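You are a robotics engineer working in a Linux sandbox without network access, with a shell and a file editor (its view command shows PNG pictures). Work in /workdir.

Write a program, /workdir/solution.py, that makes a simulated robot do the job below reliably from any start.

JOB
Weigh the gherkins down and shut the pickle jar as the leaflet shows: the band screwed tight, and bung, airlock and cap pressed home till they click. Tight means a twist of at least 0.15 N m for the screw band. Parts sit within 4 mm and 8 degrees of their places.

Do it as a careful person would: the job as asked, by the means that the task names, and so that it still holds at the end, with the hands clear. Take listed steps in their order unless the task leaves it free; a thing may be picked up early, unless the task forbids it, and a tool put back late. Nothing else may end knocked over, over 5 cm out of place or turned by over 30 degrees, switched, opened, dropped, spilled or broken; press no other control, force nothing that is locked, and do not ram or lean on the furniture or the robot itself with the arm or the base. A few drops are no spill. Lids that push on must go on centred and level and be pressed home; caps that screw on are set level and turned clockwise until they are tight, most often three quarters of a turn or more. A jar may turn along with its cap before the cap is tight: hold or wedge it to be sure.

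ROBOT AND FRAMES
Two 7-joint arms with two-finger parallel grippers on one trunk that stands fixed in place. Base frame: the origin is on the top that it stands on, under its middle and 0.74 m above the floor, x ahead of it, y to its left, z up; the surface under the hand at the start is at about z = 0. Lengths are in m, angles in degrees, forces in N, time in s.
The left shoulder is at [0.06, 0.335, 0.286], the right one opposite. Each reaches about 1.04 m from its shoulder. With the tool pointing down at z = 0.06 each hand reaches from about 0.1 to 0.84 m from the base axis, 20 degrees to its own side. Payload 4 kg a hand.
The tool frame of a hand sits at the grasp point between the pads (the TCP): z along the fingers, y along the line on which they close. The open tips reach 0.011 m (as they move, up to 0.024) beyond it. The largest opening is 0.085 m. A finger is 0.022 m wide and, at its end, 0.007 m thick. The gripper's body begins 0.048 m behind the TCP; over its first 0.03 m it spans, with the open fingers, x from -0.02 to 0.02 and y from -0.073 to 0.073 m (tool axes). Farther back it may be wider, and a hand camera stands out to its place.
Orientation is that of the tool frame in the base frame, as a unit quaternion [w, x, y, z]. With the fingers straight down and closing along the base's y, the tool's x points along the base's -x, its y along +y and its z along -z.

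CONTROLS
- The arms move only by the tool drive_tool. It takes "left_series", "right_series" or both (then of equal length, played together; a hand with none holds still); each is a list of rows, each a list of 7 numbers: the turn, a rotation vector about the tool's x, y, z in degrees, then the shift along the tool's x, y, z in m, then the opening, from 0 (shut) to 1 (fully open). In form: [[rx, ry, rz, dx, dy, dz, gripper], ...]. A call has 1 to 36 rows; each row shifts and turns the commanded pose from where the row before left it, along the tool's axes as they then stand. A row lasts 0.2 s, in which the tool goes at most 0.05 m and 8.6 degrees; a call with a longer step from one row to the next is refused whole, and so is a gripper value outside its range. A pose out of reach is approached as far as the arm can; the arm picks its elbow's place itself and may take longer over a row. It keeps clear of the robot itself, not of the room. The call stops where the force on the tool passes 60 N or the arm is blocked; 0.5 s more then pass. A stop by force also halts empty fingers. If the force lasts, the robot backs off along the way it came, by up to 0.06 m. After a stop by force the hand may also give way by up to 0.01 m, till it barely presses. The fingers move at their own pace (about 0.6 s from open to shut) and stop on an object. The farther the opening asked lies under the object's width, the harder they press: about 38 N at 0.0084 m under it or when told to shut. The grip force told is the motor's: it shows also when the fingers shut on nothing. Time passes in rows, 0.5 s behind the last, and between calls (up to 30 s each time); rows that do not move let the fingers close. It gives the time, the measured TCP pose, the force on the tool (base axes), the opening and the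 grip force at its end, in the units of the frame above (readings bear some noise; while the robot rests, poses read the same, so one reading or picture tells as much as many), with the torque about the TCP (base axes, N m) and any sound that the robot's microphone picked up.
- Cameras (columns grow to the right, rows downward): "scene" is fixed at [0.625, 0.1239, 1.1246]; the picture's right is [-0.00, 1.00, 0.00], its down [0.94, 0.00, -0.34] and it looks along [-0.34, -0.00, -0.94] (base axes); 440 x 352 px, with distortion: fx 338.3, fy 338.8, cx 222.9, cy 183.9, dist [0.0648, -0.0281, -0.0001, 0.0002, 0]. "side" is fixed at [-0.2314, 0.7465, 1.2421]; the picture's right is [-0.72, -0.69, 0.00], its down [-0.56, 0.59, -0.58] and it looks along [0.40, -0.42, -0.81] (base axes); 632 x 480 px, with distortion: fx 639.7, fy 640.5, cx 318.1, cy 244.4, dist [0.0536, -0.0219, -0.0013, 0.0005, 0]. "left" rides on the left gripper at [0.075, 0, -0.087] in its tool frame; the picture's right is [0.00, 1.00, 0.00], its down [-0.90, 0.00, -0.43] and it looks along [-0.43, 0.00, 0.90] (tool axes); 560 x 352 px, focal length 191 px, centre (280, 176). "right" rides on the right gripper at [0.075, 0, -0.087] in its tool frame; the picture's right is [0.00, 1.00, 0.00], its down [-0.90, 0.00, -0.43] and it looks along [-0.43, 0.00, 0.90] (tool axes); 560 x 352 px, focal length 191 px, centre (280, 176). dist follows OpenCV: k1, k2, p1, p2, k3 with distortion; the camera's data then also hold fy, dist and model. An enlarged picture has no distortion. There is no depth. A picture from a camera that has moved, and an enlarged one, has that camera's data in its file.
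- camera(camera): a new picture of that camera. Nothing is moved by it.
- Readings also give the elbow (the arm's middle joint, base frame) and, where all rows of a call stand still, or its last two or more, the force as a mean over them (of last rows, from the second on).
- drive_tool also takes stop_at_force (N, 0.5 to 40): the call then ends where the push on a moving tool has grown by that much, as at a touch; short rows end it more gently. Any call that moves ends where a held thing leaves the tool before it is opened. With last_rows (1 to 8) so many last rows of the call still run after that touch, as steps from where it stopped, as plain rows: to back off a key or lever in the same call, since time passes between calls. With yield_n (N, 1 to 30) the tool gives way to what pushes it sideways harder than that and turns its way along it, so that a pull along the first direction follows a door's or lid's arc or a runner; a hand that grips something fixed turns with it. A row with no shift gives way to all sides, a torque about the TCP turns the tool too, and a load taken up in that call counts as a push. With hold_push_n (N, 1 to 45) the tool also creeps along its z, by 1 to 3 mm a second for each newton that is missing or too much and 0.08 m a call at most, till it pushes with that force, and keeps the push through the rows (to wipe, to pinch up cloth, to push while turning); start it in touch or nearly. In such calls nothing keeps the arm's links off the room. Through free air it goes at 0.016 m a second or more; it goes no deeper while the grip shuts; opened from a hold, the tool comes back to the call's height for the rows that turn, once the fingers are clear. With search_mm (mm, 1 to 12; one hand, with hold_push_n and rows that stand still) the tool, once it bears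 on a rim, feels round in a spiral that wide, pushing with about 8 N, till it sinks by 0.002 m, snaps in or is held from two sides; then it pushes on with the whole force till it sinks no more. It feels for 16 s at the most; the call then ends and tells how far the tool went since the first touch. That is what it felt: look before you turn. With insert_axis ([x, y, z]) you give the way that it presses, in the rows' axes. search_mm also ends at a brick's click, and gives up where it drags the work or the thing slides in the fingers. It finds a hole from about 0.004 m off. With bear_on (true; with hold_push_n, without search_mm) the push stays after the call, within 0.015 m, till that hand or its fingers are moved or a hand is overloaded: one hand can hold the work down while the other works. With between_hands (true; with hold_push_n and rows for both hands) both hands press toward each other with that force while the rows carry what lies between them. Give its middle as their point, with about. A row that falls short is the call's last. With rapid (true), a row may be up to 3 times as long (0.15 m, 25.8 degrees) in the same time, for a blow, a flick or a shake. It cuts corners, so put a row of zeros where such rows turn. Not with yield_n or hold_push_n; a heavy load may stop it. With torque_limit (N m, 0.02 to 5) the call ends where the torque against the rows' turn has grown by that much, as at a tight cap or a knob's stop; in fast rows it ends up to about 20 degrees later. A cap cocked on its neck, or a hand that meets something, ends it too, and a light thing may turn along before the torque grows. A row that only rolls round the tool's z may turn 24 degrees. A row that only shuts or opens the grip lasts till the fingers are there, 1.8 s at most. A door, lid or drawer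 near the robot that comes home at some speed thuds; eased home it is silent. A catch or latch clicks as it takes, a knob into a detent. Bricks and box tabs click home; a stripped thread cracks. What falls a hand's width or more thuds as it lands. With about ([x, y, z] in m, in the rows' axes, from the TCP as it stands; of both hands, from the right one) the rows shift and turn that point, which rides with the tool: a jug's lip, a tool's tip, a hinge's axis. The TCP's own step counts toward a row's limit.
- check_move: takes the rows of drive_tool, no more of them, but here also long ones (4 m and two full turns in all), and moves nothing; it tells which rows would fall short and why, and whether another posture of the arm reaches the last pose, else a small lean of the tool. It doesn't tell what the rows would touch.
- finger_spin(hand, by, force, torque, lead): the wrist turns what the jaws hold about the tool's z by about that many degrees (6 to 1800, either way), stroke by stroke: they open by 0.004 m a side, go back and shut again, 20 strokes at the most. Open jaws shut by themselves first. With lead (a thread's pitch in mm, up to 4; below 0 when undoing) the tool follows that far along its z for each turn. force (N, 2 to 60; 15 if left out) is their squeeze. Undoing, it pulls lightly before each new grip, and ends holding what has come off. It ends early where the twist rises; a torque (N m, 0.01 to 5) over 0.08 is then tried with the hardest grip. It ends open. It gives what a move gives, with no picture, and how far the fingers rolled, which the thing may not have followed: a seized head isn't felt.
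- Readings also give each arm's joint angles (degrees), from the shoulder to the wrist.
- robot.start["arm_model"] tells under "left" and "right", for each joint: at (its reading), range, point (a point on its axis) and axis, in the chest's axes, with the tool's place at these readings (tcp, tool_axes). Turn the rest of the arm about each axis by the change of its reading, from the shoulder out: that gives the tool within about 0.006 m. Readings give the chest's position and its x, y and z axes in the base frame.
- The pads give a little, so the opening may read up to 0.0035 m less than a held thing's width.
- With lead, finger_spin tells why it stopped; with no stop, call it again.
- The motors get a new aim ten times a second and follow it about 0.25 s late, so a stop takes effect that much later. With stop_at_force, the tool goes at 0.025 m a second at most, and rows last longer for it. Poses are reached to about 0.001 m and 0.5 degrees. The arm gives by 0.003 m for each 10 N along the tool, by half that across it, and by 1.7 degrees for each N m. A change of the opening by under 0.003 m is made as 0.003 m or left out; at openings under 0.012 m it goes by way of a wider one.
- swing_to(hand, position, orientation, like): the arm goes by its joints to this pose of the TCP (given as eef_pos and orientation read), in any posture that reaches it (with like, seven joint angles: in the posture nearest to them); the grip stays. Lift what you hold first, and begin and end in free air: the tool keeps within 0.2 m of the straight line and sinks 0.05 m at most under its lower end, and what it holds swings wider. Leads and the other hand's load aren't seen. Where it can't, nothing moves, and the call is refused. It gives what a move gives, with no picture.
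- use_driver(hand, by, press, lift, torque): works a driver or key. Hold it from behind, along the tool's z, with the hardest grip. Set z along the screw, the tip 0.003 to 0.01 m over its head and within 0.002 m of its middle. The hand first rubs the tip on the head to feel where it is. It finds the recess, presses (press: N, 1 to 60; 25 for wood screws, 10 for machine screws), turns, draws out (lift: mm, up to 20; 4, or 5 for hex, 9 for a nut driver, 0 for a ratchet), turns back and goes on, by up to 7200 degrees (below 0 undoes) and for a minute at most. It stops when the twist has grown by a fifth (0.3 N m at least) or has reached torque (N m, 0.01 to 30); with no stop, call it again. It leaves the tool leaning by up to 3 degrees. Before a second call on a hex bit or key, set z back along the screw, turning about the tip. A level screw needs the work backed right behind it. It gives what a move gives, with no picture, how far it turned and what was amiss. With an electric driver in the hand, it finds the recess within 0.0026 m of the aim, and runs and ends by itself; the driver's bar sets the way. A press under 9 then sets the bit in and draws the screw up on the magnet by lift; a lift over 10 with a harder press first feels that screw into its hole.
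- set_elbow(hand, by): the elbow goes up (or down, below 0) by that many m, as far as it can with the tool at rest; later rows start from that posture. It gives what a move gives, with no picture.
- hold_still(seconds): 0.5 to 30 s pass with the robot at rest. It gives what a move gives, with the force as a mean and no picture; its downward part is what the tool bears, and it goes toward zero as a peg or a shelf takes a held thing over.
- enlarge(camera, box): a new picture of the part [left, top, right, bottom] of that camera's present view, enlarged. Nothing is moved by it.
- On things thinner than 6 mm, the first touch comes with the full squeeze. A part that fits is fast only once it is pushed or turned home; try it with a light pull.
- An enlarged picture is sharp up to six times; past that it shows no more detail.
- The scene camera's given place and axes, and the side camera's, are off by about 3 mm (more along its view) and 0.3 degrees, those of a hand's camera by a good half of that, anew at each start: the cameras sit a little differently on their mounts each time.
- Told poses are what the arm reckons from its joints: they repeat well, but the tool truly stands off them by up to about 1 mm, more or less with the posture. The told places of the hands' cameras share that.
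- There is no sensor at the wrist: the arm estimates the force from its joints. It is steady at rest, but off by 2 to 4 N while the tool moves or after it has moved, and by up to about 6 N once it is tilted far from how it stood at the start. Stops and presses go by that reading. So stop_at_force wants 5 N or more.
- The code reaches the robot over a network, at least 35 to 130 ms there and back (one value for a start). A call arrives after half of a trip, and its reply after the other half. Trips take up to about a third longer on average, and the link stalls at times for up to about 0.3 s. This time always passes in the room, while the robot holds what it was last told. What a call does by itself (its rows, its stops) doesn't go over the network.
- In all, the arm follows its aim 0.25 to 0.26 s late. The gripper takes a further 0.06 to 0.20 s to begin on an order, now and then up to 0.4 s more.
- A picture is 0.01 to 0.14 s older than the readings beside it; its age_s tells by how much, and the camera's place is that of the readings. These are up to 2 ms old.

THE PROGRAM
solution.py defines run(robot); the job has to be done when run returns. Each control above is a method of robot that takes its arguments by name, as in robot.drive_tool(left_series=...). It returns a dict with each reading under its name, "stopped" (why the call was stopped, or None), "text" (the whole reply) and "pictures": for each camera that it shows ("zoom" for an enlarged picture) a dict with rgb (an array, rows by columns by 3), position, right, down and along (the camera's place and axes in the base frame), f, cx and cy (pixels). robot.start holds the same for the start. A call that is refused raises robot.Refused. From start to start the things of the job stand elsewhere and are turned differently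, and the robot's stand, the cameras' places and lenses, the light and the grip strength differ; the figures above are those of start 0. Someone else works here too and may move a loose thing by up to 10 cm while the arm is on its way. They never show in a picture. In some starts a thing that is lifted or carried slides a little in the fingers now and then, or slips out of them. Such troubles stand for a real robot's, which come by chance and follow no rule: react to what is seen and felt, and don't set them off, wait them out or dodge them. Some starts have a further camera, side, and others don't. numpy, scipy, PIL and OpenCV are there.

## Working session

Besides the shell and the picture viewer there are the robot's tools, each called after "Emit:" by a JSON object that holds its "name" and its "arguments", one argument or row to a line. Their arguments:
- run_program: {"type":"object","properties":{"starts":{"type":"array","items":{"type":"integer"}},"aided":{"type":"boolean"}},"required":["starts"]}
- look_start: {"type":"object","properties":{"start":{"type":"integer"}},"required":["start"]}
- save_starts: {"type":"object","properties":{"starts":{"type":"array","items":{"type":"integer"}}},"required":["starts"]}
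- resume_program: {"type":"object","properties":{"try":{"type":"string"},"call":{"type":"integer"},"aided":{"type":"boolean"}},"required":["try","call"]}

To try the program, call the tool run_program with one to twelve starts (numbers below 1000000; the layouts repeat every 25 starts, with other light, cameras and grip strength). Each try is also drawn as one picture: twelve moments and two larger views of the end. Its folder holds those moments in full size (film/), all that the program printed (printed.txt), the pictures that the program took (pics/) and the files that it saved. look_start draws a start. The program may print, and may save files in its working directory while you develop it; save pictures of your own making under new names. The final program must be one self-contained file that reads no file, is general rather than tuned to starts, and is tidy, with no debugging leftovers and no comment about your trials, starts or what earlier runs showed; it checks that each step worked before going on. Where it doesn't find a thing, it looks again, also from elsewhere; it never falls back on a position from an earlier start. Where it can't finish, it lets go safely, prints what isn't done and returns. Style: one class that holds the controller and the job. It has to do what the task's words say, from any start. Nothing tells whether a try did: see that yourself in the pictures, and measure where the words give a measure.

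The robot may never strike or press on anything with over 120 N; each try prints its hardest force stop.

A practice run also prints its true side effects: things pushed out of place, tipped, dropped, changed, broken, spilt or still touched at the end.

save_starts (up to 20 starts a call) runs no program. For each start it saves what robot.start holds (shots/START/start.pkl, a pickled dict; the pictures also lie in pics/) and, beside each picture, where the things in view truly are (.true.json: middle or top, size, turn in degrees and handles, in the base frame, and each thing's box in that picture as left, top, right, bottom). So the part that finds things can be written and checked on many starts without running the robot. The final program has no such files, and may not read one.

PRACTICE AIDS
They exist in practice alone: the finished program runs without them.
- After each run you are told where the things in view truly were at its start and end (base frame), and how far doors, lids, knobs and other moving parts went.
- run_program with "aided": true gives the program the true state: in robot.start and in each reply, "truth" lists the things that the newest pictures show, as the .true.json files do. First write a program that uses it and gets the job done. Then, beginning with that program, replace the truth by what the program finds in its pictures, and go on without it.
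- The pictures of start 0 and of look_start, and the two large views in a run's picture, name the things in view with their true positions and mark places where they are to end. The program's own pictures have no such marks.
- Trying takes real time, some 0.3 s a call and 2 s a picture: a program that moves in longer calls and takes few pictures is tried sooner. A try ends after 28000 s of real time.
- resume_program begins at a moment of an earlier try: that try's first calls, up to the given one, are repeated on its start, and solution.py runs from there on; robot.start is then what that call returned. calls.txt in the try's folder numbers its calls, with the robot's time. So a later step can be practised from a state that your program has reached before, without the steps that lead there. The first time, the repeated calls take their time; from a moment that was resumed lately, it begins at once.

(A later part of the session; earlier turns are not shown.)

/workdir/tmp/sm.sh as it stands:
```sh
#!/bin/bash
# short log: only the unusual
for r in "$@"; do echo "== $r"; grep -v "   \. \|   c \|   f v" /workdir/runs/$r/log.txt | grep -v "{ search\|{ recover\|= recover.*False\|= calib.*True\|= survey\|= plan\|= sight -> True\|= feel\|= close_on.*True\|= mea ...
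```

Emit:
{"name": "run_program", "arguments": {
  "starts": [37,38,40,36,5,26,27,31,32,28,29,35],
  "aided": true
}}

```text
start 37: the program ran to its end; ended at 790 s after 534 calls; force stops 0; side effects: none; picture: runs/043_start37/film.png
truly, at the start (base frame, m): pressing grid middle [0.155, -0.009, 0.018], turned 80.0 degrees; marble weight middle [0.467, 0.194, 0.016], turned 115.0 degrees; marble weight middle [0.599, 0.272, 0.016], turned 32.0 degrees; rubber seal middle [0.245, -0.385, 0.009], turned 171.0 degrees; jar lid middle [0.49, -0.272, 0.013], turned -95.0 degrees; airlock float middle [0.496, -0.047, 0.022], turned -92.0 degrees; screw band middle [0.567, -0.438, 0.023], turned 11.0 degrees; rubber bung middle [0.338, 0.174, 0.011], turned -104.0 degrees; airlock cup middle [0.513, -0.105, 0.018], turned 78.0 degrees; airlock cap middle [0.529, 0.103, 0.012], turned -146.0 degrees; pickle jar middle [0.34, -0.1, 0.088], turned -90.0 degrees; seal holder middle [0.284, -0.314, 0.006], turned -36.0 degrees; airlock holder middle [0.43, 0.07, 0.01], turned -90.0 degrees; leaflet middle [0.674, -0.098, 0.133], turned -90.0 degrees
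truly, at the end (base frame, m): pressing grid middle [0.342, -0.096, 0.144], turned 50.0 degrees; marble weight middle [0.341, -0.068, 0.146], turned 90.0 degrees; marble weight middle [0.341, -0.122, 0.146], turned -89.0 degrees; rubber seal middle [0.341, -0.096, 0.174], turned 175.0 degrees; jar lid middle [0.34, -0.097, 0.18], turned -66.0 degrees; airlock float middle [0.34, -0.097, 0.235], turned -77.0 degrees; screw band middle [0.341, -0.096, 0.181], turned 35.0 degrees; rubber bung middle [0.34, -0.097, 0.191], turned -153.0 degrees; airlock cup middle [0.34, -0.097, 0.217], turned 170.0 degrees; airlock cap middle [0.34, -0.097, 0.251], turned -160.0 degrees
The gherkins are weighed down and the jar is shut.

start 38: the program ran to its end; ended at 884 s after 550 calls; force stops 0; side effects: none; picture: runs/043_start38/film.png
truly, at the start (base frame, m): pressing grid middle [0.228, 0.242, 0.018], turned -106.0 degrees; marble weight middle [0.383, 0.468, 0.016], turned 175.0 degrees; marble weight middle [0.202, 0.392, 0.016], turned -68.0 degrees; rubber seal middle [0.148, -0.16, 0.009], turned 117.0 degrees; jar lid middle [0.41, -0.11, 0.013], turned -88.0 degrees; airlock float middle [0.192, 0.509, 0.022], turned -5.0 degrees; screw band middle [0.323, -0.355, 0.023], turned -174.0 degrees; rubber bung middle [0.133, 0.215, 0.011], turned 126.0 degrees; airlock cup middle [0.435, 0.048, 0.018], turned 97.0 degrees; airlock cap middle [0.141, 0.125, 0.012], turned -52.0 degrees; pickle jar middle [0.29, 0.05, 0.088], turned -90.0 degrees; airlock holder middle [0.38, 0.22, 0.01], turned -90.0 degrees; seal holder middle [0.205, -0.144, 0.006], turned -43.0 degrees; leaflet middle [0.606, 0.138, 0.133], turned -95.0 degrees
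truly, at the end (base frame, m): pressing grid middle [0.289, 0.05, 0.144], turned -172.0 degrees; marble weight middle [0.29, 0.078, 0.146], turned 88.0 degrees; marble weight middle [0.288, 0.024, 0.146], turned -92.0 degrees; rubber seal middle [0.289, 0.052, 0.174], turned -157.0 degrees; jar lid middle [0.289, 0.052, 0.18], turned -62.0 degrees; airlock float middle [0.288, 0.054, 0.235], turned -49.0 degrees; screw band middle [0.29, 0.052, 0.181], turned 122.0 degrees; rubber bung middle [0.289, 0.052, 0.191], turned -158.0 degrees; airlock cup middle [0.289, 0.052, 0.217], turned 49.0 degrees; airlock cap middle [0.289, 0.052, 0.251], turned -68.0 degrees
The gherkins are weighed down and the jar is shut.

start 40: the program ran to its end; ended at 788 s after 519 calls; force stops 0; side effects: none; picture: runs/043_start40/film.png
truly, at the start (base frame, m): pressing grid middle [0.295, 0.169, 0.018], turned -174.0 degrees; marble weight middle [0.474, 0.325, 0.016], turned 134.0 degrees; marble weight middle [0.157, 0.19, 0.016], turned 88.0 degrees; rubber seal middle [0.1, -0.127, 0.009], turned -3.0 degrees; jar lid middle [0.505, 0.001, 0.013], turned 110.0 degrees; airlock float middle [0.367, 0.431, 0.022], turned 167.0 degrees; screw band middle [0.405, -0.409, 0.023], turned -69.0 degrees; rubber bung middle [0.38, 0.132, 0.011], turned 1.0 degrees; airlock cup middle [0.516, 0.16, 0.018], turned 156.0 degrees; airlock cap middle [0.229, 0.269, 0.012], turned 160.0 degrees; pickle jar middle [0.34, 0.0, 0.088], turned -90.0 degrees; airlock holder middle [0.43, 0.17, 0.01], turned -90.0 degrees; leaflet middle [0.711, 0.029, 0.133], turned -90.0 degrees; seal holder middle [0.154, -0.123, 0.006], turned -80.0 degrees
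truly, at the end (base frame, m): pressing grid middle [0.34, 0.0, 0.144], turned 156.0 degrees; marble weight middle [0.341, 0.028, 0.146], turned 88.0 degrees; marble weight middle [0.339, -0.028, 0.146], turned -92.0 degrees; rubber seal middle [0.34, 0.001, 0.174], turned 10.0 degrees; jar lid middle [0.34, 0.002, 0.18], turned 108.0 degrees; airlock float middle [0.34, 0.003, 0.235], turned 105.0 degrees; screw band middle [0.34, 0.002, 0.181], turned -11.0 degrees; rubber bung middle [0.34, 0.002, 0.192], turned -68.0 degrees; airlock cup middle [0.34, 0.002, 0.217], turned -168.0 degrees; airlock cap middle [0.34, 0.002, 0.251], turned 129.0 degrees
The gherkins are weighed down and the jar is shut.

start 36: the program ran to its end; ended at 940 s after 605 calls; force stops 0; side effects: none; picture: runs/043_start36/film.png
truly, at the start (base frame, m): pressing grid middle [0.519, 0.035, 0.018], turned 5.0 degrees; marble weight middle [0.526, 0.187, 0.016], turned 27.0 degrees; marble weight middle [0.35, 0.337, 0.016], turned 8.0 degrees; rubber seal middle [0.245, -0.217, 0.012], turned 103.0 degrees; jar lid middle [0.5, -0.113, 0.013], turned -104.0 degrees; airlock float middle [0.277, 0.238, 0.022], turned 43.0 degrees; screw band middle [0.435, -0.41, 0.023], turned -114.0 degrees; rubber bung middle [0.484, 0.383, 0.011], turned 116.0 degrees; airlock cup middle [0.349, 0.147, 0.018], turned 68.0 degrees; airlock cap middle [0.208, 0.126, 0.012], turned 68.0 degrees; airlock holder middle [0.43, 0.17, 0.01], turned -90.0 degrees; pickle jar middle [0.34, 0.0, 0.088], turned -90.0 degrees; leaflet middle [0.708, 0.088, 0.133], turned -89.0 degrees; seal holder middle [0.254, -0.193, 0.006], turned -52.0 degrees
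truly, at the end (base frame, m): pressing grid middle [0.341, -0.001, 0.144], turned -13.0 degrees; marble weight middle [0.341, 0.028, 0.146], turned 89.0 degrees; marble weight middle [0.341, -0.029, 0.146], turned -91.0 degrees; rubber seal middle [0.341, 0.001, 0.174], turned 146.0 degrees; jar lid middle [0.341, 0.0, 0.18], turned -90.0 degrees; airlock float middle [0.341, 0.001, 0.235], turned -18.0 degrees; screw band middle [0.341, 0.001, 0.181], turned 169.0 degrees; rubber bung middle [0.341, 0.0, 0.191], turned 7.0 degrees; airlock cup middle [0.341, 0.0, 0.217], turned 58.0 degrees; airlock cap middle [0.341, 0.0, 0.251], turned 38.0 degrees
The gherkins are weighed down and the jar is shut.

start 5: the program ran to its end; ended at 961 s after 668 calls; force stops 0; side effects: none; picture: runs/043_start5/film.png
truly, at the start (base frame, m): pressing grid middle [0.223, 0.13, 0.018], turned 48.0 degrees; marble weight middle [0.494, 0.386, 0.016], turned -6.0 degrees; marble weight middle [0.338, 0.403, 0.016], turned -173.0 degrees; rubber seal middle [0.24, -0.406, 0.002], turned -155.0 degrees; jar lid middle [0.405, -0.195, 0.013], turned -90.0 degrees; airlock float middle [0.187, -0.078, 0.022], turned -69.0 degrees; screw band middle [0.443, -0.365, 0.023], turned -95.0 degrees; rubber bung middle [0.144, 0.314, 0.011], turned -76.0 degrees; airlock cup middle [0.496, 0.263, 0.018], turned -53.0 degrees; airlock cap middle [0.301, 0.303, 0.012], turned -51.0 degrees; pickle jar middle [0.29, -0.05, 0.088], turned -90.0 degrees; airlock holder middle [0.38, 0.12, 0.01], turned -90.0 degrees; leaflet middle [0.614, -0.024, 0.133], turned -95.0 degrees; seal holder middle [0.235, -0.22, 0.006], turned -45.0 degrees
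truly, at the end (base frame, m): pressing grid middle [0.291, -0.045, 0.144], turned 18.0 degrees; marble weight middle [0.293, -0.07, 0.146], turned -90.0 degrees; marble weight middle [0.288, -0.016, 0.146], turned 88.0 degrees; rubber seal middle [0.288, -0.046, 0.174], turned -79.0 degrees; jar lid middle [0.289, -0.045, 0.18], turned -68.0 degrees; airlock float middle [0.289, -0.045, 0.235], turned -9.0 degrees; screw band middle [0.288, -0.046, 0.181], turned -134.0 degrees; rubber bung middle [0.289, -0.045, 0.191], turned -63.0 degrees; airlock cup middle [0.289, -0.045, 0.217], turned -135.0 degrees; airlock cap middle [0.289, -0.045, 0.251], turned -97.0 degrees
The gherkins are weighed down and the jar is shut.

start 26: the program ran to its end; ended at 762 s after 508 calls; force stops 0; side effects: none; picture: runs/043_start26/film.png
truly, at the start (base frame, m): pressing grid middle [0.312, 0.506, 0.018], turned -46.0 degrees; marble weight middle [0.524, 0.259, 0.016], turned 73.0 degrees; marble weight middle [0.189, 0.209, 0.016], turned 34.0 degrees; rubber seal middle [0.224, -0.184, 0.009], turned 79.0 degrees; jar lid middle [0.487, -0.096, 0.013], turned -89.0 degrees; airlock float middle [0.457, 0.359, 0.022], turned -6.0 degrees; screw band middle [0.454, -0.404, 0.023], turned -33.0 degrees; rubber bung middle [0.507, 0.099, 0.011], turned 124.0 degrees; airlock cup middle [0.194, 0.069, 0.018], turned 154.0 degrees; airlock cap middle [0.309, 0.267, 0.012], turned -12.0 degrees; pickle jar middle [0.34, 0.0, 0.088], turned -90.0 degrees; airlock holder middle [0.43, 0.17, 0.01], turned -90.0 degrees; seal holder middle [0.27, -0.162, 0.006], turned -69.0 degrees; leaflet middle [0.683, -0.024, 0.133], turned -87.0 degrees
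truly, at the end (base frame, m): pressing grid middle [0.342, -0.001, 0.144], turned -121.0 degrees; marble weight middle [0.341, -0.029, 0.146], turned -91.0 degrees; marble weight middle [0.341, 0.026, 0.146], turned 89.0 degrees; rubber seal middle [0.342, 0.0, 0.174], turned 154.0 degrees; jar lid middle [0.342, 0.0, 0.18], turned -74.0 degrees; airlock float middle [0.34, -0.001, 0.235], turned -53.0 degrees; screw band middle [0.341, 0.0, 0.181], turned -10.0 degrees; rubber bung middle [0.342, 0.0, 0.191], turned 111.0 degrees; airlock cup middle [0.342, 0.0, 0.217], turned 63.0 degrees; airlock cap middle [0.342, 0.0, 0.251], turned -42.0 degrees
The gherkins are weighed down and the jar is shut.

start 27: the program ran to its end; ended at 769 s after 523 calls; force stops 0; side effects: none; picture: runs/043_start27/film.png
truly, at the start (base frame, m): pressing grid middle [0.227, 0.095, 0.018], turned 90.0 degrees; marble weight middle [0.302, 0.393, 0.016], turned -105.0 degrees; marble weight middle [0.362, 0.254, 0.016], turned 168.0 degrees; rubber seal middle [0.214, -0.279, 0.009], turned 77.0 degrees; jar lid middle [0.455, -0.195, 0.013], turned -90.0 degrees; airlock float middle [0.172, 0.271, 0.022], turned -111.0 degrees; screw band middle [0.582, -0.351, 0.023], turned -170.0 degrees; rubber bung middle [0.235, 0.212, 0.011], turned 69.0 degrees; airlock cup middle [0.475, 0.027, 0.018], turned 50.0 degrees; airlock cap middle [0.355, 0.149, 0.012], turned -34.0 degrees; pickle jar middle [0.34, -0.05, 0.088], turned -90.0 degrees; airlock holder middle [0.43, 0.12, 0.01], turned -90.0 degrees; seal holder middle [0.283, -0.237, 0.006], turned -69.0 degrees; leaflet middle [0.658, 0.052, 0.133], turned -92.0 degrees
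truly, at the end (base frame, m): pressing grid middle [0.342, -0.041, 0.144], turned 65.0 degrees; marble weight middle [0.337, -0.069, 0.146], turned -98.0 degrees; marble weight middle [0.346, -0.013, 0.146], turned 82.0 degrees; rubber seal middle [0.343, -0.042, 0.174], turned 37.0 degrees; jar lid middle [0.341, -0.041, 0.18], turned -71.0 degrees; airlock float middle [0.342, -0.04, 0.235], turned -96.0 degrees; screw band middle [0.342, -0.041, 0.181], turned -154.0 degrees; rubber bung middle [0.341, -0.041, 0.191], turned 23.0 degrees; airlock cup middle [0.341, -0.041, 0.217], turned 107.0 degrees; airlock cap middle [0.341, -0.041, 0.251], turned -64.0 degrees
The gherkins are weighed down and the jar is shut.

start 31: the program ran to its end; ended at 857 s after 553 calls; force stops 0; side effects: none; picture: runs/043_start31/film.png
truly, at the start (base frame, m): pressing grid middle [0.299, -0.199, 0.018], turned -163.0 degrees; marble weight middle [0.167, 0.002, 0.016], turned -100.0 degrees; marble weight middle [0.214, 0.146, 0.016], turned -18.0 degrees; rubber seal middle [0.78, -0.129, 0.002], turned 132.0 degrees; jar lid middle [0.67, 0.19, 0.013], turned 160.0 degrees; airlock float middle [0.198, -0.222, 0.022], turned -32.0 degrees; screw band middle [0.884, 0.219, 0.023], turned -177.0 degrees; rubber bung middle [0.33, 0.237, 0.011], turned 91.0 degrees; airlock cup middle [0.279, -0.018, 0.018], turned 132.0 degrees; airlock cap middle [0.429, -0.145, 0.012], turned -103.0 degrees; leaflet middle [0.444, 0.394, 0.133], turned 1.0 degrees; pickle jar middle [0.5, 0.04, 0.088], turned 0.0 degrees; airlock holder middle [0.33, 0.13, 0.01], turned 0.0 degrees
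truly, at the end (base frame, m): pressing grid middle [0.502, 0.04, 0.144], turned -148.0 degrees; marble weight middle [0.475, 0.04, 0.146], turned 178.0 degrees; marble weight middle [0.531, 0.039, 0.146], turned -1.0 degrees; rubber seal middle [0.501, 0.039, 0.174], turned -163.0 degrees; jar lid middle [0.5, 0.039, 0.18], turned 146.0 degrees; airlock float middle [0.5, 0.039, 0.235], turned 12.0 degrees; screw band middle [0.5, 0.04, 0.181], turned 141.0 degrees; rubber bung middle [0.5, 0.039, 0.191], turned 54.0 degrees; airlock cup middle [0.5, 0.039, 0.217], turned -153.0 degrees; airlock cap middle [0.5, 0.039, 0.251], turned -88.0 degrees
The gherkins are weighed down and the jar is shut.

start 32: the program ran to its end; ended at 828 s after 553 calls; force stops 0; side effects: none; picture: runs/043_start32/film.png
truly, at the start (base frame, m): pressing grid middle [0.151, 0.161, 0.018], turned -142.0 degrees; marble weight middle [0.351, 0.368, 0.016], turned 173.0 degrees; marble weight middle [0.598, 0.342, 0.016], turned 130.0 degrees; rubber seal middle [0.298, -0.217, 0.002], turned 56.0 degrees; jar lid middle [0.495, -0.013, 0.013], turned -96.0 degrees; airlock float middle [0.164, 0.338, 0.022], turned 15.0 degrees; screw band middle [0.503, -0.323, 0.023], turned -78.0 degrees; rubber bung middle [0.461, 0.09, 0.011], turned 73.0 degrees; airlock cup middle [0.493, 0.159, 0.018], turned -72.0 degrees; airlock cap middle [0.436, 0.399, 0.012], turned -45.0 degrees; pickle jar middle [0.34, 0.1, 0.088], turned -90.0 degrees; airlock holder middle [0.43, 0.27, 0.01], turned -90.0 degrees; seal holder middle [0.285, -0.07, 0.006], turned -45.0 degrees
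truly, at the end (base frame, m): pressing grid middle [0.339, 0.103, 0.144], turned -179.0 degrees; marble weight middle [0.337, 0.077, 0.146], turned -92.0 degrees; marble weight middle [0.34, 0.132, 0.146], turned 89.0 degrees; rubber seal middle [0.339, 0.102, 0.174], turned 24.0 degrees; jar lid middle [0.34, 0.102, 0.18], turned -115.0 degrees; airlock float middle [0.339, 0.102, 0.235], turned 59.0 degrees; screw band middle [0.339, 0.103, 0.181], turned 49.0 degrees; rubber bung middle [0.34, 0.102, 0.192], turned -21.0 degrees; airlock cup middle [0.34, 0.102, 0.217], turned 54.0 degrees; airlock cap middle [0.34, 0.102, 0.251], turned -105.0 degrees
The gherkins are weighed down and the jar is shut.

start 28: the program ran to its end; ended at 877 s after 551 calls; force stops 0; side effects: none; picture: runs/043_start28/film.png
truly, at the start (base frame, m): pressing grid middle [0.279, -0.133, 0.018], turned 32.0 degrees; marble weight middle [0.508, 0.204, 0.016], turned 80.0 degrees; marble weight middle [0.237, 0.264, 0.016], turned -57.0 degrees; rubber seal middle [0.828, 0.007, 0.002], turned 34.0 degrees; jar lid middle [0.688, 0.178, 0.013], turned 3.0 degrees; airlock float middle [0.215, -0.022, 0.022], turned 169.0 degrees; screw band middle [0.875, 0.228, 0.023], turned -61.0 degrees; rubber bung middle [0.123, 0.015, 0.011], turned -56.0 degrees; airlock cup middle [0.491, -0.137, 0.018], turned -32.0 degrees; airlock cap middle [0.128, -0.115, 0.012], turned -64.0 degrees; airlock holder middle [0.33, 0.13, 0.01], turned 0.0 degrees; pickle jar middle [0.5, 0.04, 0.088], turned 0.0 degrees; leaflet middle [0.541, 0.392, 0.133], turned -4.0 degrees
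truly, at the end (base frame, m): pressing grid middle [0.502, 0.04, 0.144], turned 32.0 degrees; marble weight middle [0.529, 0.04, 0.146], turned -1.0 degrees; marble weight middle [0.474, 0.041, 0.146], turned 179.0 degrees; rubber seal middle [0.502, 0.041, 0.174], turned 3.0 degrees; jar lid middle [0.502, 0.041, 0.18], turned -13.0 degrees; airlock float middle [0.502, 0.041, 0.235], turned -160.0 degrees; screw band middle [0.502, 0.04, 0.181], turned -130.0 degrees; rubber bung middle [0.502, 0.041, 0.191], turned -106.0 degrees; airlock cup middle [0.502, 0.04, 0.217], turned -57.0 degrees; airlock cap middle [0.502, 0.04, 0.251], turned -19.0 degrees
The gherkins are weighed down and the jar is shut.

start 29: the program ran to its end; ended at 991 s after 628 calls; force stops 0; side effects: none; picture: runs/043_start29/film.png
truly, at the start (base frame, m): pressing grid middle [0.311, -0.166, 0.018], turned -132.0 degrees; marble weight middle [0.175, 0.267, 0.016], turned 136.0 degrees; marble weight middle [0.357, -0.035, 0.016], turned -24.0 degrees; rubber seal middle [0.684, -0.014, 0.014], turned 160.0 degrees; jar lid middle [0.66, 0.163, 0.013], turned 4.0 degrees; airlock float middle [0.281, -0.006, 0.022], turned 168.0 degrees; screw band middle [0.944, 0.049, 0.023], turned -66.0 degrees; rubber bung middle [0.36, 0.313, 0.011], turned 106.0 degrees; airlock cup middle [0.031, 0.109, 0.018], turned -155.0 degrees; airlock cap middle [0.172, 0.079, 0.012], turned 60.0 degrees; pickle jar middle [0.5, 0.04, 0.088], turned 0.0 degrees; airlock holder middle [0.33, 0.13, 0.01], turned 0.0 degrees
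truly, at the end (base frame, m): pressing grid middle [0.499, 0.052, 0.144], turned -125.0 degrees; marble weight middle [0.471, 0.056, 0.146], turned 171.0 degrees; marble weight middle [0.528, 0.048, 0.146], turned -9.0 degrees; rubber seal middle [0.498, 0.05, 0.174], turned -162.0 degrees; jar lid middle [0.499, 0.051, 0.18], turned -19.0 degrees; airlock float middle [0.499, 0.051, 0.235], turned -162.0 degrees; screw band middle [0.499, 0.05, 0.181], turned -152.0 degrees; rubber bung middle [0.499, 0.051, 0.191], turned 68.0 degrees; airlock cup middle [0.499, 0.051, 0.217], turned 147.0 degrees; airlock cap middle [0.499, 0.051, 0.251], turned 31.0 degrees
The gherkins are weighed down and the jar is shut.

start 35: the program ran to its end; ended at 947 s after 645 calls; force stops 0; side effects: none; picture: runs/043_start35/film.png
truly, at the start (base frame, m): pressing grid middle [0.065, 0.107, 0.018], turned -88.0 degrees; marble weight middle [0.448, 0.194, 0.016], turned 5.0 degrees; marble weight middle [0.419, 0.385, 0.016], turned 99.0 degrees; rubber seal middle [0.053, -0.183, 0.002], turned -173.0 degrees; jar lid middle [0.468, -0.178, 0.013], turned -92.0 degrees; airlock float middle [0.532, 0.205, 0.022], turned 47.0 degrees; screw band middle [0.456, -0.369, 0.023], turned -1.0 degrees; rubber bung middle [0.149, 0.324, 0.011], turned 69.0 degrees; airlock cup middle [0.447, -0.059, 0.018], turned -150.0 degrees; airlock cap middle [0.473, 0.033, 0.012], turned -152.0 degrees; leaflet middle [0.654, -0.149, 0.133], turned -87.0 degrees; pickle jar middle [0.29, -0.05, 0.088], turned -90.0 degrees; airlock holder middle [0.38, 0.12, 0.01], turned -90.0 degrees; seal holder middle [0.235, -0.22, 0.006], turned -45.0 degrees
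truly, at the end (base frame, m): pressing grid middle [0.293, -0.044, 0.144], turned -151.0 degrees; marble weight middle [0.285, -0.068, 0.146], turned -114.0 degrees; marble weight middle [0.302, -0.019, 0.146], turned 73.0 degrees; rubber seal middle [0.294, -0.043, 0.174], turned 171.0 degrees; jar lid middle [0.294, -0.044, 0.18], turned -75.0 degrees; airlock float middle [0.293, -0.044, 0.235], turned -2.0 degrees; screw band middle [0.294, -0.043, 0.181], turned 25.0 degrees; rubber bung middle [0.294, -0.044, 0.192], turned -75.0 degrees; airlock cup middle [0.294, -0.044, 0.217], turned -121.0 degrees; airlock cap middle [0.294, -0.044, 0.251], turned 179.0 degrees
The gherkins are weighed down and the jar is shut.
```

```bash
cd /workdir; ls; ls runs | tail -15; wc -l src/*; tmp/sm.sh 043_start35
```

```text
dev
pics
runs
shots
solution.py
src
start0
tmp
042_start5
042_start8
042_start9
043_start26
043_start27
043_start28
043_start29
043_start31
043_start32
043_start35
043_start36
043_start37
043_start38
043_start40
043_start5
  194 src/a_geom.py
   83 src/b_mesh.py
  211 src/c_parts.py
  294 src/d_vision.py
  860 src/e_job.py
 1642 total
== 043_start35
26:grid 58:weight1 109:weight2 141:seal 
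 153    = close_on left -> False 
186:lid 218:band 
 237    SLIP drive_tool the band slipped out of the hand ['(227.7,335.2,516.8 y49 t160.1)', '(519.0,-369.2,84.8 y-0 t179.8)']
 242    = search band -> None (460.0,-370.0,0.0 y0 t0.0)
(120.7,False) (219.2,False) (41.37,True) 380:bung 
 409      >> drive_tool ['the left tool went since the first touch: [0.0022, -0.0012, -0.0047]', 'stopped in row 8 (left hand): it sank and bears again, or is held from t
 424      >> drive_tool ['the left tool went since the first touch: [0.0059, 0.0019, -0.0062]', 'stopped in row 8 (left hand): it sank and bears again, or is held from tw
 442      >> drive_tool ['the left tool went since the first touch: [0.0044, 0.0022, -0.0059]', 'stopped in row 8 (left hand): it sank and bears again, or is held from tw
 460      >> drive_tool ['the left tool went since the first touch: [0.0064, 0.0019, -0.0061]', 'stopped in row 8 (left hand): it sank and bears again, or is held from tw
 478      >> drive_tool ['the left tool went since the first touch: [0.0066, 0.0026, -0.0063]', 'stopped in row 8 (left hand): it sank and bears again, or is held from tw
 482   = lower bung -> False 
 482   { put_aside
 492   = put_aside -> None 
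 520      >> drive_tool ['the right tool went since the first touch: [0.0004, -0.0013, -0.0048]', 'stopped in row 8 (right hand): it sank and bears again, or is held from
532:cup 569:float 604:cap 
 645  END ['grid', 'weight 1', 'weight 2', 'seal', 'lid', 'band', 'bung', 'cup', 'float', 'cap'] t 946.7 cpu 55.885850878
```

```bash
cd /workdir; cat src/e_job.py | head -480
```

```text
# ---------------------------------------------------------------- the job

class PickleJarJob:
    """Finds the parts with the hand cameras and fits them to the jar one by one, checking each."""

    def __init__(self, robot):
        self.robot = robot
        self.readings = dict(robot.start)
        self.opening = dict.fromkeys(HANDS, FULL_OPENING)
        self.camera_error = dict.fromkeys(HANDS, np.eye(4))
        self.clicks = 0
        self.loose = {}      # poses of the things on the table
        self.built = {}      # poses of the jar and of the parts on it
        self.held = None     # hand, name and pose in the tool frame of the part being carried
        self.dropped = set()
        self.done = []
        self.gherkins = 0.0

    # ------------------------------------------------------------ moving

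    def call(self, control, **arguments):
        reply = getattr(self.robot, control)(**arguments)
        self.readings.update(reply)
        heard = [row for row in reply["text"].splitlines() if row.startswith("heard")]
        self.clicks += sum(row.count("snap") + row.count("click") for row in heard)
        if self.held and "left the tool" in (reply["stopped"] or ""):
            self.lose()
        return reply

    def lose(self):
        """Notes where the part has slipped out of the hand, and breaks off what was being done with it."""
        held, self.held = self.held, None
        self.loose[held.name] = self.tool(held.hand) @ held.pose
        self.dropped.add(held.name)
        raise InterruptedError(f"the {held.name} slipped out of the hand")

    def tool(self, hand):
        pose = shift(*self.readings[hand + "_eef_pos"])
        pose[:3, :3] = Rotation.from_quat(np.roll(self.readings[hand + "_orientation"], -1)).as_matrix()
        return pose

    def joints(self, hand):
        return np.array(self.readings[hand + "_joint angles"]) * JOINT_SIGNS[hand]

    def force(self, hand):
        return np.array(self.readings[hand + "_wrist_force"])

    def drive(self, hand, steps, **options):
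        """Runs steps, each a shift and a rotation vector in the tool's axes; tells whether all of them ran."""
        rows = [[*np.roll(step, 3).tolist(), min(self.opening[hand] / FULL_OPENING, 1.0)] for step in steps]
        return not any(self.call("drive_tool", **{hand + "_series": rows[first:first + 36]}, **options)["stopped"]
                       for first in range(0, len(rows), 36))

    def move(self, hand, goal, pace=0.02, **options):
        poses = [self.tool(hand), *line(self.tool(hand), goal, pace)]
        return self.drive(hand, [between(a, b) for a, b in zip(poses, poses[1:])], **options)

    def grip(self, hand, opening):
        self.opening[hand] = float(opening)
        if not self.drive(hand, [np.zeros(6)]):
            self.drive(hand, [np.zeros(6)])

    def settle(self, hand, goal):
        """Goes to a pose nearby and corrects what the arm has left over."""
        for _ in range(4):
            free = self.move(hand, goal, 0.004, stop_at_force=10)
            left = between(self.tool(hand), goal)
            if not free or (apart(self.tool(hand), goal) < 0.25 * MM and np.linalg.norm(left[3:]) < 0.4):
                break

    def feel(self, hand, goal, force=6):
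        """Goes gently toward a pose until there or until something stays in the way; gives the way left."""
        left = np.inf
        for _ in range(6):
            before = left
            free = self.move(hand, goal, 0.002, stop_at_force=force)
            left = np.linalg.norm(between(self.tool(hand), goal)[:3])
            if free or before - left < 0.5 * MM:
                break
        return left

    def swing(self, hand, joints, splits=2):
        tool = arm_frames(hand, joints)[2]
        turn = np.roll(Rotation.from_matrix(tool[:3, :3]).as_quat(), 1)
        try:
            reply = self.call("swing_to", hand=hand, position=tool[:3, 3].tolist(), orientation=turn.tolist(),
                              like=(joints * JOINT_SIGNS[hand]).tolist())
        except self.robot.Refused:
            if not splits:
                raise
            self.swing(hand, (self.joints(hand) + joints) / 2, splits - 1)
            self.swing(hand, joints, splits - 1)
            return
        if reply["stopped"]:
            raise RuntimeError(f"the {hand} arm was stopped on its way")

    # ------------------------------------------------------------ keeping clear

    def clearance(self, hand, opening=None, ignore=None, loaded=True, fingers=True, other_arm=PARKED):
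        """A function that gives, for postures of an arm, the narrowest gap to anything around."""
        carried = hand_balls(self.opening[hand] if opening is None else opening)
        near_table = np.arange(len(carried)) < PAD_BALLS
        if not fingers:
            keep = carried[:, 2] < -0.025
            carried, near_table = carried[keep], near_table[keep]
        if loaded and self.held and self.held.hand == hand:
            load = apply(self.held.pose, CLOUDS[kind_of(self.held.name)][::2])
            carried = np.vstack([carried, np.c_[load, np.full(len(load), 0.002)]])
            near_table = np.r_[near_table, np.ones(len(load), bool)]
        things = {**self.loose, **self.built}
        points = np.vstack([[0, 0, -1]] + [apply(pose, CLOUDS[kind_of(name)])
                                           for name, pose in things.items() if name != ignore])
        tree = cKDTree(points)
        other, other_radii = arm_balls(OTHER[hand], other_arm, hand_balls(FULL_OPENING)[PAD_BALLS - 1:])
        walls = []
        if "leaflet" in things:
            facing = heading(things["leaflet"][:, 1])
            normals = rot(2, [facing, 90 * round(facing / 90)])[:, :3, 0]
            walls += [(normal, normal @ things["leaflet"][:3, 3] + 0.125) for normal in normals]
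            walls += [(normal, max(least, (points @ normal).max() + 0.04))
                      for normal, least in zip(np.array([[1, 0, 0], [0, 1, 0], [0, -1, 0]]), (1.0, 0.6, 0.6))]

        def gaps(joints):
            centres, radii = arm_balls(hand, joints, carried)
            x, y, z = np.moveaxis(centres, -1, 0)

            def column(axis, radius, top):
                beside, above = np.hypot(x - axis[0], y - axis[1]) - radius, z - top
                return np.hypot(np.maximum(beside, 0), np.maximum(above, 0))

            on_hand = np.arange(len(radii)) < len(carried)
            gap = np.min([
                z + 0.012 * np.r_[near_table, np.zeros(len(radii) - len(carried))],
                tree.query(centres, distance_upper_bound=0.12)[0] - 0.001,
                column((0, 0), 0.056, 0.11), column((np.minimum(0.025 - 0.25 * z, 0), 0), 0.035, 2.0),
                column(SHOULDER[OTHER[hand]], 0.07, 0.36), np.where(on_hand, column(SHOULDER[hand], 0.05, 0.34), 1),
                (np.linalg.norm(centres[:, :, None] - other[0], axis=3) - other_radii).min(2) - 0.03,
                *(limit - centres @ normal for normal, limit in walls)], 0)
            return (gap - radii).min(1)

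        return gaps

    def route(self, hand, goal, room):
        """Postures that lead to a goal posture and keep this much room, except near the ends; None if there are none."""
        gaps = self.clearance(hand, other_arm=self.joints(OTHER[hand]))
        nodes = np.array([self.joints(hand), goal, *detours(hand, self.joints(hand)), *detours(hand, goal)])
        ends, end_gaps = arm_frames(hand, nodes[:2])[2][:, :3, 3], gaps(nodes[:2])

        def passable(joints):
            distance = np.linalg.norm(arm_frames(hand, joints)[2][:, None, :3, 3] - ends, axis=2)
            return gaps(joints) >= np.minimum((end_gaps - 0.002 + 4 * room * distance).min(1), room)

        def span(a, b):
            return np.abs((nodes[a] - nodes[b]) * [1, 1, 1, 1, 0.5, 0.5, 0.2]).max()

        queue, unreached = [(0.0, 0.0, [0])], set(np.flatnonzero(passable(nodes)))
        while queue:
            _, length, way = heapq.heappop(queue)
            if way[-1] not in unreached:
                continue
            if len(way) > 1:
                leg = np.linspace(nodes[way[-2]], nodes[way[-1]], int(span(*way[-2:]) / 1.2) + 3)
                if not (passable(leg[::5]).all() and passable(leg).all()):
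                    continue
            if way[-1] == 1:
                return nodes[way[1:]]
            unreached.remove(way[-1])
            for node in unreached:
                longer = length + span(way[-1], node) + 15
                heapq.heappush(queue, (longer + span(node, 1) + 15 * (node != 1), longer, way + [node]))
        return None

    def reach(self, hand, joints):
        """Takes an arm to a posture by a free route; tells whether there was one."""
        for room in (0.03, 0.012):
            way = self.route(hand, joints, room)
            if way is not None:
                for posture in way:
                    self.swing(hand, posture)
                return True
        return False

    def park(self, hand):
        if np.abs(self.joints(hand) - PARKED)[:6].max() > 3:
            wrist = np.clip(self.joints(hand)[6], -90, 90)
            if not self.reach(hand, np.r_[PARKED[:6], wrist]):
                raise RuntimeError(f"the {hand} arm has no free way back")

    def travel(self, hand, goal):
        """Parks the other arm and takes the tool to a pose; tells whether there was a free route."""
        self.park(OTHER[hand])
        return self.reach(hand, arm_joints(hand, goal))

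    def easiest(self, hand, tools, costs=0.0, gap=0.004, **options):
        """Indices of the sequences of tool poses that an arm can follow clear of things, and their costs, best first."""
        costs = costs + strain(hand, tools).max(1) + 0.01 * np.abs(
            arm_joints(hand, tools[:, 0]) - self.joints(hand)).max(1)
        joints = arm_joints(hand, tools)
        costs[np.abs(np.diff(joints, axis=1)).max((1, 2), initial=0) > 60] = np.inf
        able = np.flatnonzero(costs < np.inf)
        if len(able):
            gaps = self.clearance(hand, **options)(joints[able].reshape(-1, 7)).reshape(len(able), -1).min(1)
            costs[able] += 400 * np.maximum(gap + 0.012 - gaps, 0)
            able = able[gaps > gap]
        able = able[np.argsort(costs[able])]
        return able, costs[able]

    # ------------------------------------------------------------ looking

    def own_model(self, hand):
        """What may hide things from a hand's camera: the robot itself."""
        model = POST + hand_model(self.tool(hand), self.readings[hand + "_opening"])
        return model + [link for side in HANDS for link in arm_model(side, self.joints(side))]

    def load_model(self, hand):
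        if not self.held or self.held.hand != hand:
            return []
        squash = np.eye(4)
        if self.held.name == "bung":
            squash[1, 1] = np.clip(self.readings[hand + "_opening"] / self.held.width + 0.02, 0.3, 1)
        return [(SHAPES[kind_of(self.held.name)], self.tool(hand) @ squash @ self.held.pose)]

    def enlarge(self, hand, box):
        picture = self.call("enlarge", camera=hand, box=[int(round(edge)) for edge in box])["pictures"]["zoom"]
        return make_view(picture, self.camera_error[hand])

    def overview(self):
        """The whole view of the fixed camera, without the robot."""
        height, width = self.robot.start["pictures"]["scene"]["rgb"].shape[:2]
        picture = self.call("enlarge", camera="scene", box=[0, 0, width, height])["pictures"]["zoom"]
        return without(make_view(picture, np.eye(4)), [part for hand in HANDS for part in self.own_model(hand)])

    def hand_camera(self, hand):
        return SimpleNamespace(pose=self.tool(hand) @ CAMERA_MOUNT, lens=HAND_LENS, size=HAND_PICTURE)

    def zoom(self, hand, points, margin):
        """A still, enlarged view of some points and a margin around them, without the robot."""
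        self.call("hold_still", seconds=0.5)
        pixels = project(self.hand_camera(hand), points[:, None] + margin * np.r_[np.eye(3), -np.eye(3)])
        whole = np.array(HAND_PICTURE)
        low, high = np.clip(pixels.min((0, 1)), 0, whole), np.clip(pixels.max((0, 1)), 0, whole)
        half = whole * np.clip(((high - low) / whole).max(), 0.17, 1) / 2
        middle = np.clip((low + high) / 2, half, whole - half)
        return without(self.enlarge(hand, [*(middle - half), *(middle + half)]), self.own_model(hand), 1)

    def wide_views(self, hand):
        self.call("hold_still", seconds=0.5)
        return [without(self.enlarge(hand, box), self.own_model(hand), 1)
                for box in ([0, 8, 300, 197], [260, 8, 560, 197])]

    def calibrate(self, hand):
        """Finds how a camera sits on its mount from the open pads; tells whether they were seen well."""
        self.camera_error[hand] = np.eye(4)
        view = self.enlarge(hand, [172, 172, 388, 308])
        motion, support = fit([view], [(OPEN_PADS, self.tool(hand))], view.pose, (2, 2, 2, 0.08, 0.08, 0.08))
        if support > 0.6:
            self.camera_error[hand] = np.linalg.inv(motion @ view.pose) @ view.pose
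        return support > 0.6

    def survey_views(self, stations, calibrating=False):
        views = []
        for hand in HANDS:
            uncalibrated = calibrating
            for x, y, z, forward in stations:
                camera = shift(x, y * np.sign(SHOULDER[hand][1]), z) @ rot(1, -forward) @ rot(2, 180) @ TOOL_DOWN
                if self.travel(hand, camera @ shift(*-CAMERA_MOUNT[:3, 3])):
                    if uncalibrated:
                        self.call("hold_still", seconds=0.5)
                        uncalibrated = not self.calibrate(hand)
                    views += self.wide_views(hand)
        return views

    def look_at(self, hand, target, radius, tools, distances, slant_cost=0.15):
        """Takes a camera, turned as in one of these tool poses, to where it sees a level circle best."""
        camera = self.hand_camera(hand)
        hiding = hand_model(self.tool(hand), self.readings[hand + "_opening"]) + self.load_model(hand)
        clear = cv2.erode(1 - cover(camera, hiding), np.ones((9, 9)), borderValue=0)
        aims = np.array([(u, v, 1) for u in range(130, 431, 30) for v in range(40, 221, 20)])
        aims = aims @ np.linalg.inv(HAND_LENS).T
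        aims = (np.multiply.outer(distances, aims / np.linalg.norm(aims, axis=1, keepdims=True))).reshape(-1, 3)
        poses, costs = [], []
        for tool in tools:
            axes = (tool @ CAMERA_MOUNT)[:3, :3]
            seen = (aims[:, None] + (circle(target, radius) - target[:3, 3]) @ axes) @ HAND_LENS.T
            share = sample(clear, seen[..., :2] / np.maximum(seen[..., 2:], 0.01)).mean(1)
            rays = aims @ axes.T
            lengths = np.linalg.norm(rays, axis=1)
            cost = 40 * (1 - share) + slant_cost * np.degrees(np.arccos(-rays[:, 2] / lengths)) + 60 * lengths
            for best in np.argsort(cost)[:max(300 // len(tools), 6)]:
                pose = tool.copy()
                pose[:3, 3] = target[:3, 3] - rays[best] - tool[:3, :3] @ CAMERA_MOUNT[:3, 3]
                poses.append(pose)
                costs.append(cost[best])
        self.park(OTHER[hand])
        order, _ = self.easiest(hand, np.array(poses)[:, None], np.array(costs), gap=0.015)
        return any(self.travel(hand, poses[index]) for index in order[:5])

    def candidates(self, views, name, rests, middle=(0.5, 0.0), half=(0.56, 0.64), pitch=0.002):
        """Places on the table where these views may show a thing at rest, best first, as (score, pose)."""
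        kind = kind_of(name)
        known = [(MASKS[kind_of(other)], pose) for other, pose in {**self.loose, **self.built}.items()
                 if other != name and (kind, other) != ("seal", "cross")]
        views = [without(view, known) for view in views]
        found = [(score * (0.85 if index else 1), pose) for index, rest in enumerate(rests)
                 for score, pose in spot(views, kind, rest, middle, half, pitch)]

        def on_table(pose):
            along, behind, _ = apply(np.linalg.inv(self.loose["leaflet"]) @ pose, MIDDLES[kind])
            return behind < (-0.1 if abs(along) < 0.222 else 0.09)

        return sorted((place for place in found if on_table(place[1])), key=lambda place: -place[0])

    def survey(self):
        """Looks over the table, from more places if need be, until everything is found."""
        views, overview = [], self.overview()
        for stations in SURVEYS:
            views += self.survey_views(stations, calibrating=not views)
            self.loose, self.built = {}, {}
            score, leaflet = spot_leaflet([overview, *views])
            missing = ["leaflet"]
            if score > 0.35:
                self.loose["leaflet"] = leaflet
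                missing = []
                for name in SEARCH_ORDER:
                    found = self.candidates(views, name, RESTS[kind_of(name)][:1])
                    if found and found[0][0] > LEAST_SCORE[kind_of(name)]:
                        (self.built if name == "jar" else self.loose)[name] = found[0][1]
                    else:
                        missing.append(name)
            if not missing:
                return
        if {"leaflet", "jar"} & set(missing):
            raise RuntimeError(f"the {missing[0]} was not found")

    def search(self, name, doubted):
        """Looks for a lost part near its last place, then all over the table; doubted places count for less."""
        kind, last, views = kind_of(name), self.loose.pop(name, None), []

        def odds(pose):
            nearness = 0 if last is None else np.exp(-(apart(pose, last) / 0.2) ** 2)
            return (1 + nearness) * 0.4 ** sum(middles_apart(kind, pose, place) < 0.02 for place in doubted)

        for stations in (None, *SURVEYS):
            if stations:
                views += self.survey_views(stations)
            elif last is not None:
                views += self.views_around(last)
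            found = [(score * odds(pose), pose) for score, pose in self.candidates(views, name, RESTS[kind])]
            score, pose = max(found, key=lambda place: place[0], default=(0, None))
            if score > LEAST_SCORE[kind] * (0.5 if stations is SURVEYS[-1] else 1):
                self.loose[name] = pose
                return
        raise RuntimeError(f"the {name} was not found within reach")

    def views_around(self, pose):
        """Wide views of a place, from the hand that is nearest."""
        tools = [spin @ rot(1, tilt) @ TOOL_DOWN for spin in spins(12) for tilt in (0, -20, -40)]
        for hand in sorted(HANDS, key=lambda side: np.linalg.norm(SHOULDER[side] - pose[:3, 3])):
            self.park(OTHER[hand])
            self.grip(hand, FULL_OPENING)
            if self.look_at(hand, shift(*pose[:3, 3]), 0.13, tools, (0.34, 0.42)):
                return self.wide_views(hand)
        return []

    def refine(self, view, kind, pose, doubt):
        """A thing's pose fitted to a view, and the share of its edges that were found."""
        view = heightened(view) if kind in ("jar", "cup") else view
        motion, support = fit([view], [(SHAPES[kind], pose)], shift(*apply(pose, MIDDLES[kind])), doubt)
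        return motion @ pose, support

    def measure(self, hand, name):
        """Takes a close look at a loose part and corrects its pose; tells whether it is there."""
        kind, pose = kind_of(name), self.loose[name]
        middle = apply(pose, MIDDLES[kind])
        view = self.zoom(hand, apply(pose, SHAPES[kind].corners), 0.022)

        def fitted(guess):
            turn = 7 * (kind in ("weight", "band") or lying(guess))
            return self.refine(view, kind, guess, (4, 4, 4, 5, 5, 0) if kind == "seal" else (4, 4, 0.5, 0.3, 0.3, turn))

        fits = [fitted(pose)]
        if fits[0][1] < 0.75 or name in self.dropped:
            guesses = [guess for rest in RESTS[kind]
                       for _, guess in self.candidates([view], name, [rest], middle, (0.1, 0.1), 0.001)[:2]]
            guesses += [swivel(apply(guess, MIDDLES[kind]), 180) @ guess for guess in [pose, *guesses[::2]] if lying(guess)]
            fits += map(fitted, guesses)
        pose, support = max(fits, key=lambda found: found[1] ** 2 * visible_edges(view, [(SHAPES[kind], found[0])])[2].sum())
        if support > LEAST_SUPPORT:
            self.loose[name] = pose
        return support > LEAST_SUPPORT

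    def measure_hold(self):
        """Checks that the part is still in the hand, and corrects for how it has slid."""
        hand, kind = self.held.hand, kind_of(self.held.name)
        view = self.zoom(hand, apply(self.tool(hand) @ self.held.pose, SHAPES[kind].corners), 0.01)
        view = heightened(view) if kind == "cup" else view
        tool = self.tool(hand)
        if self.readings[hand + "_opening"] < 0.3 * self.held.width or self.readings[hand + "_gripper_force"] < 1:
            self.lose()
        motion, support = np.eye(4), 0.24
        for doubt in ((1, 0.4, 0.4, 0.4, 0.6, 0.7), (5, 0.4, 5, 0.6, 8, 1)):
            found = fit([view], self.load_model(hand), tool @ shift(z=0.015), doubt)
            if found[1] > support + 0.06:
                motion, support = found
        self.held.pose = np.linalg.inv(tool) @ motion @ tool @ self.held.pose

    def landmarks(self):
        """The parts by which the jar's place is best seen now, and the circle that takes them in."""
        names = list(self.built)
        if "lid" in names:
            names = [name for name in ("band", "lid", "bung")[:2 if "cup" in names else 3] if name in names]
        return names, shift(*self.built["jar"][:2, 3], 0.18 if "lid" in names else 0.172)

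    def sight(self, view, doubt):
        """Corrects the place of the jar, with all that is on it; tells whether it was seen."""
        names, top = self.landmarks()
        if "cup" in self.built:
            view = without(view, [(SHAPES["cup"], self.built["cup"])])
        model = [(SHAPES[kind_of(name)], self.built[name]) for name in names]
        motion, support = fit([heightened(view) if "jar" in names else view], model, top, doubt)
        if support < LEAST_SUPPORT:
            return False
        self.built = {name: motion @ pose for name, pose in self.built.items()}
        if "band" in names and "cup" not in self.built:
            name = names[-1]
            around = without(view, [(SHAPES["band"], self.built["band"])])
            pose, support = self.refine(around, name, self.built[name], (1.2, 1.2, 0, 0, 0, 0))
            if support > 0.7:
                self.built[name] = pose
        self.built = {name: shift(z=-motion[2, 3]) @ pose for name, pose in self.built.items()}
        return True

    def sight_jar(self, hand, tool):
        """Looks at the jar past the hand, turned as it will be there, and follows the jar if it has been moved."""
        for distances in ((0.17, 0.2, 0.24, 0.28), (0.3, 0.34), (0.22, 0.26), (0.36, 0.42)):
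            names, top = self.landmarks()
            if not self.look_at(hand, top, 0.06, [tool], distances):
                continue
            view = without(self.zoom(hand, circle(top, 0.066), 0.012), self.load_model(hand))
            if self.sight(view, (3, 3, 0.5, 0, 0, 3 * ("band" in names))):
                if len(self.built) == 1:
                    self.gherkins = gherkin_heading(view, self.built["jar"])
                return
            kind = next(name for name in ("band", "lid", "seal", "grid", "jar") if name in self.built)
            views = [without(view, self.load_model(hand)) for view in self.wide_views(hand)]
            score, pose = spot(views, kind, RESTS[kind][0], top[:2, 3], (0.2, 0.2), 0.002, self.built[kind][2, 3])[0]
            if score > LEAST_SCORE[kind]:
                turn = heading(pose[:, 0]) - heading(self.built[kind][:, 0]) if kind == "band" else 0
                motion = shift(*pose[:2, 3]) @ rot(2, wrap(turn, 180)) @ shift(*-self.built[kind][:2, 3])
                self.built = {name: motion @ pose for name, pose in self.built.items()}
        raise RuntimeError("the jar could not be made out")

    # ------------------------------------------------------------ taking and setting down

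    def seats(self, name):
        """The poses in which a part is home on the jar."""
        seat = SEATS[kind_of(name)]
        centre = shift(*self.built[seat.on][:2, 3], seat.home)
        if kind_of(name) != "weight":
            return centre @ spins()
        sides = centre @ rot(2, self.gherkins) @ spins(2) @ shift(x=0.001)
        taken = [pose for other, pose in self.built.items() if kind_of(other) == "weight"]
        return np.array([side for side in sides if all(side[:, 0] @ pose[:, 0] < 0 for pose in taken)])

    def over_seat(self, name, pose):
        return apart(pose, self.seats(name)[0]) < 0.006

    def seat_choices(self, hand, name, hold, width):
        """The seats that a hand can set a part in, with their costs, best first."""
        seat = SEATS[kind_of(name)]
        tools = self.seats(name) @ np.linalg.inv(hold)
        tools = np.stack([shift(z=up) @ tools for up in (0, seat.entry - seat.home + 0.03)], 1)
        costs = np.maximum(12 - joint_room(arm_joints(hand, tools)).min(1), 0) * 2
        return self.easiest(hand, tools, costs, opening=width + 0.01, loaded=False, fingers=False)

    def grasp_choices(self, name, pose):
        """The ways to take a part that lies in this pose, as (cost, hand, grasp), best first."""
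        grasps = GRASPS[kind_of(name)]
```

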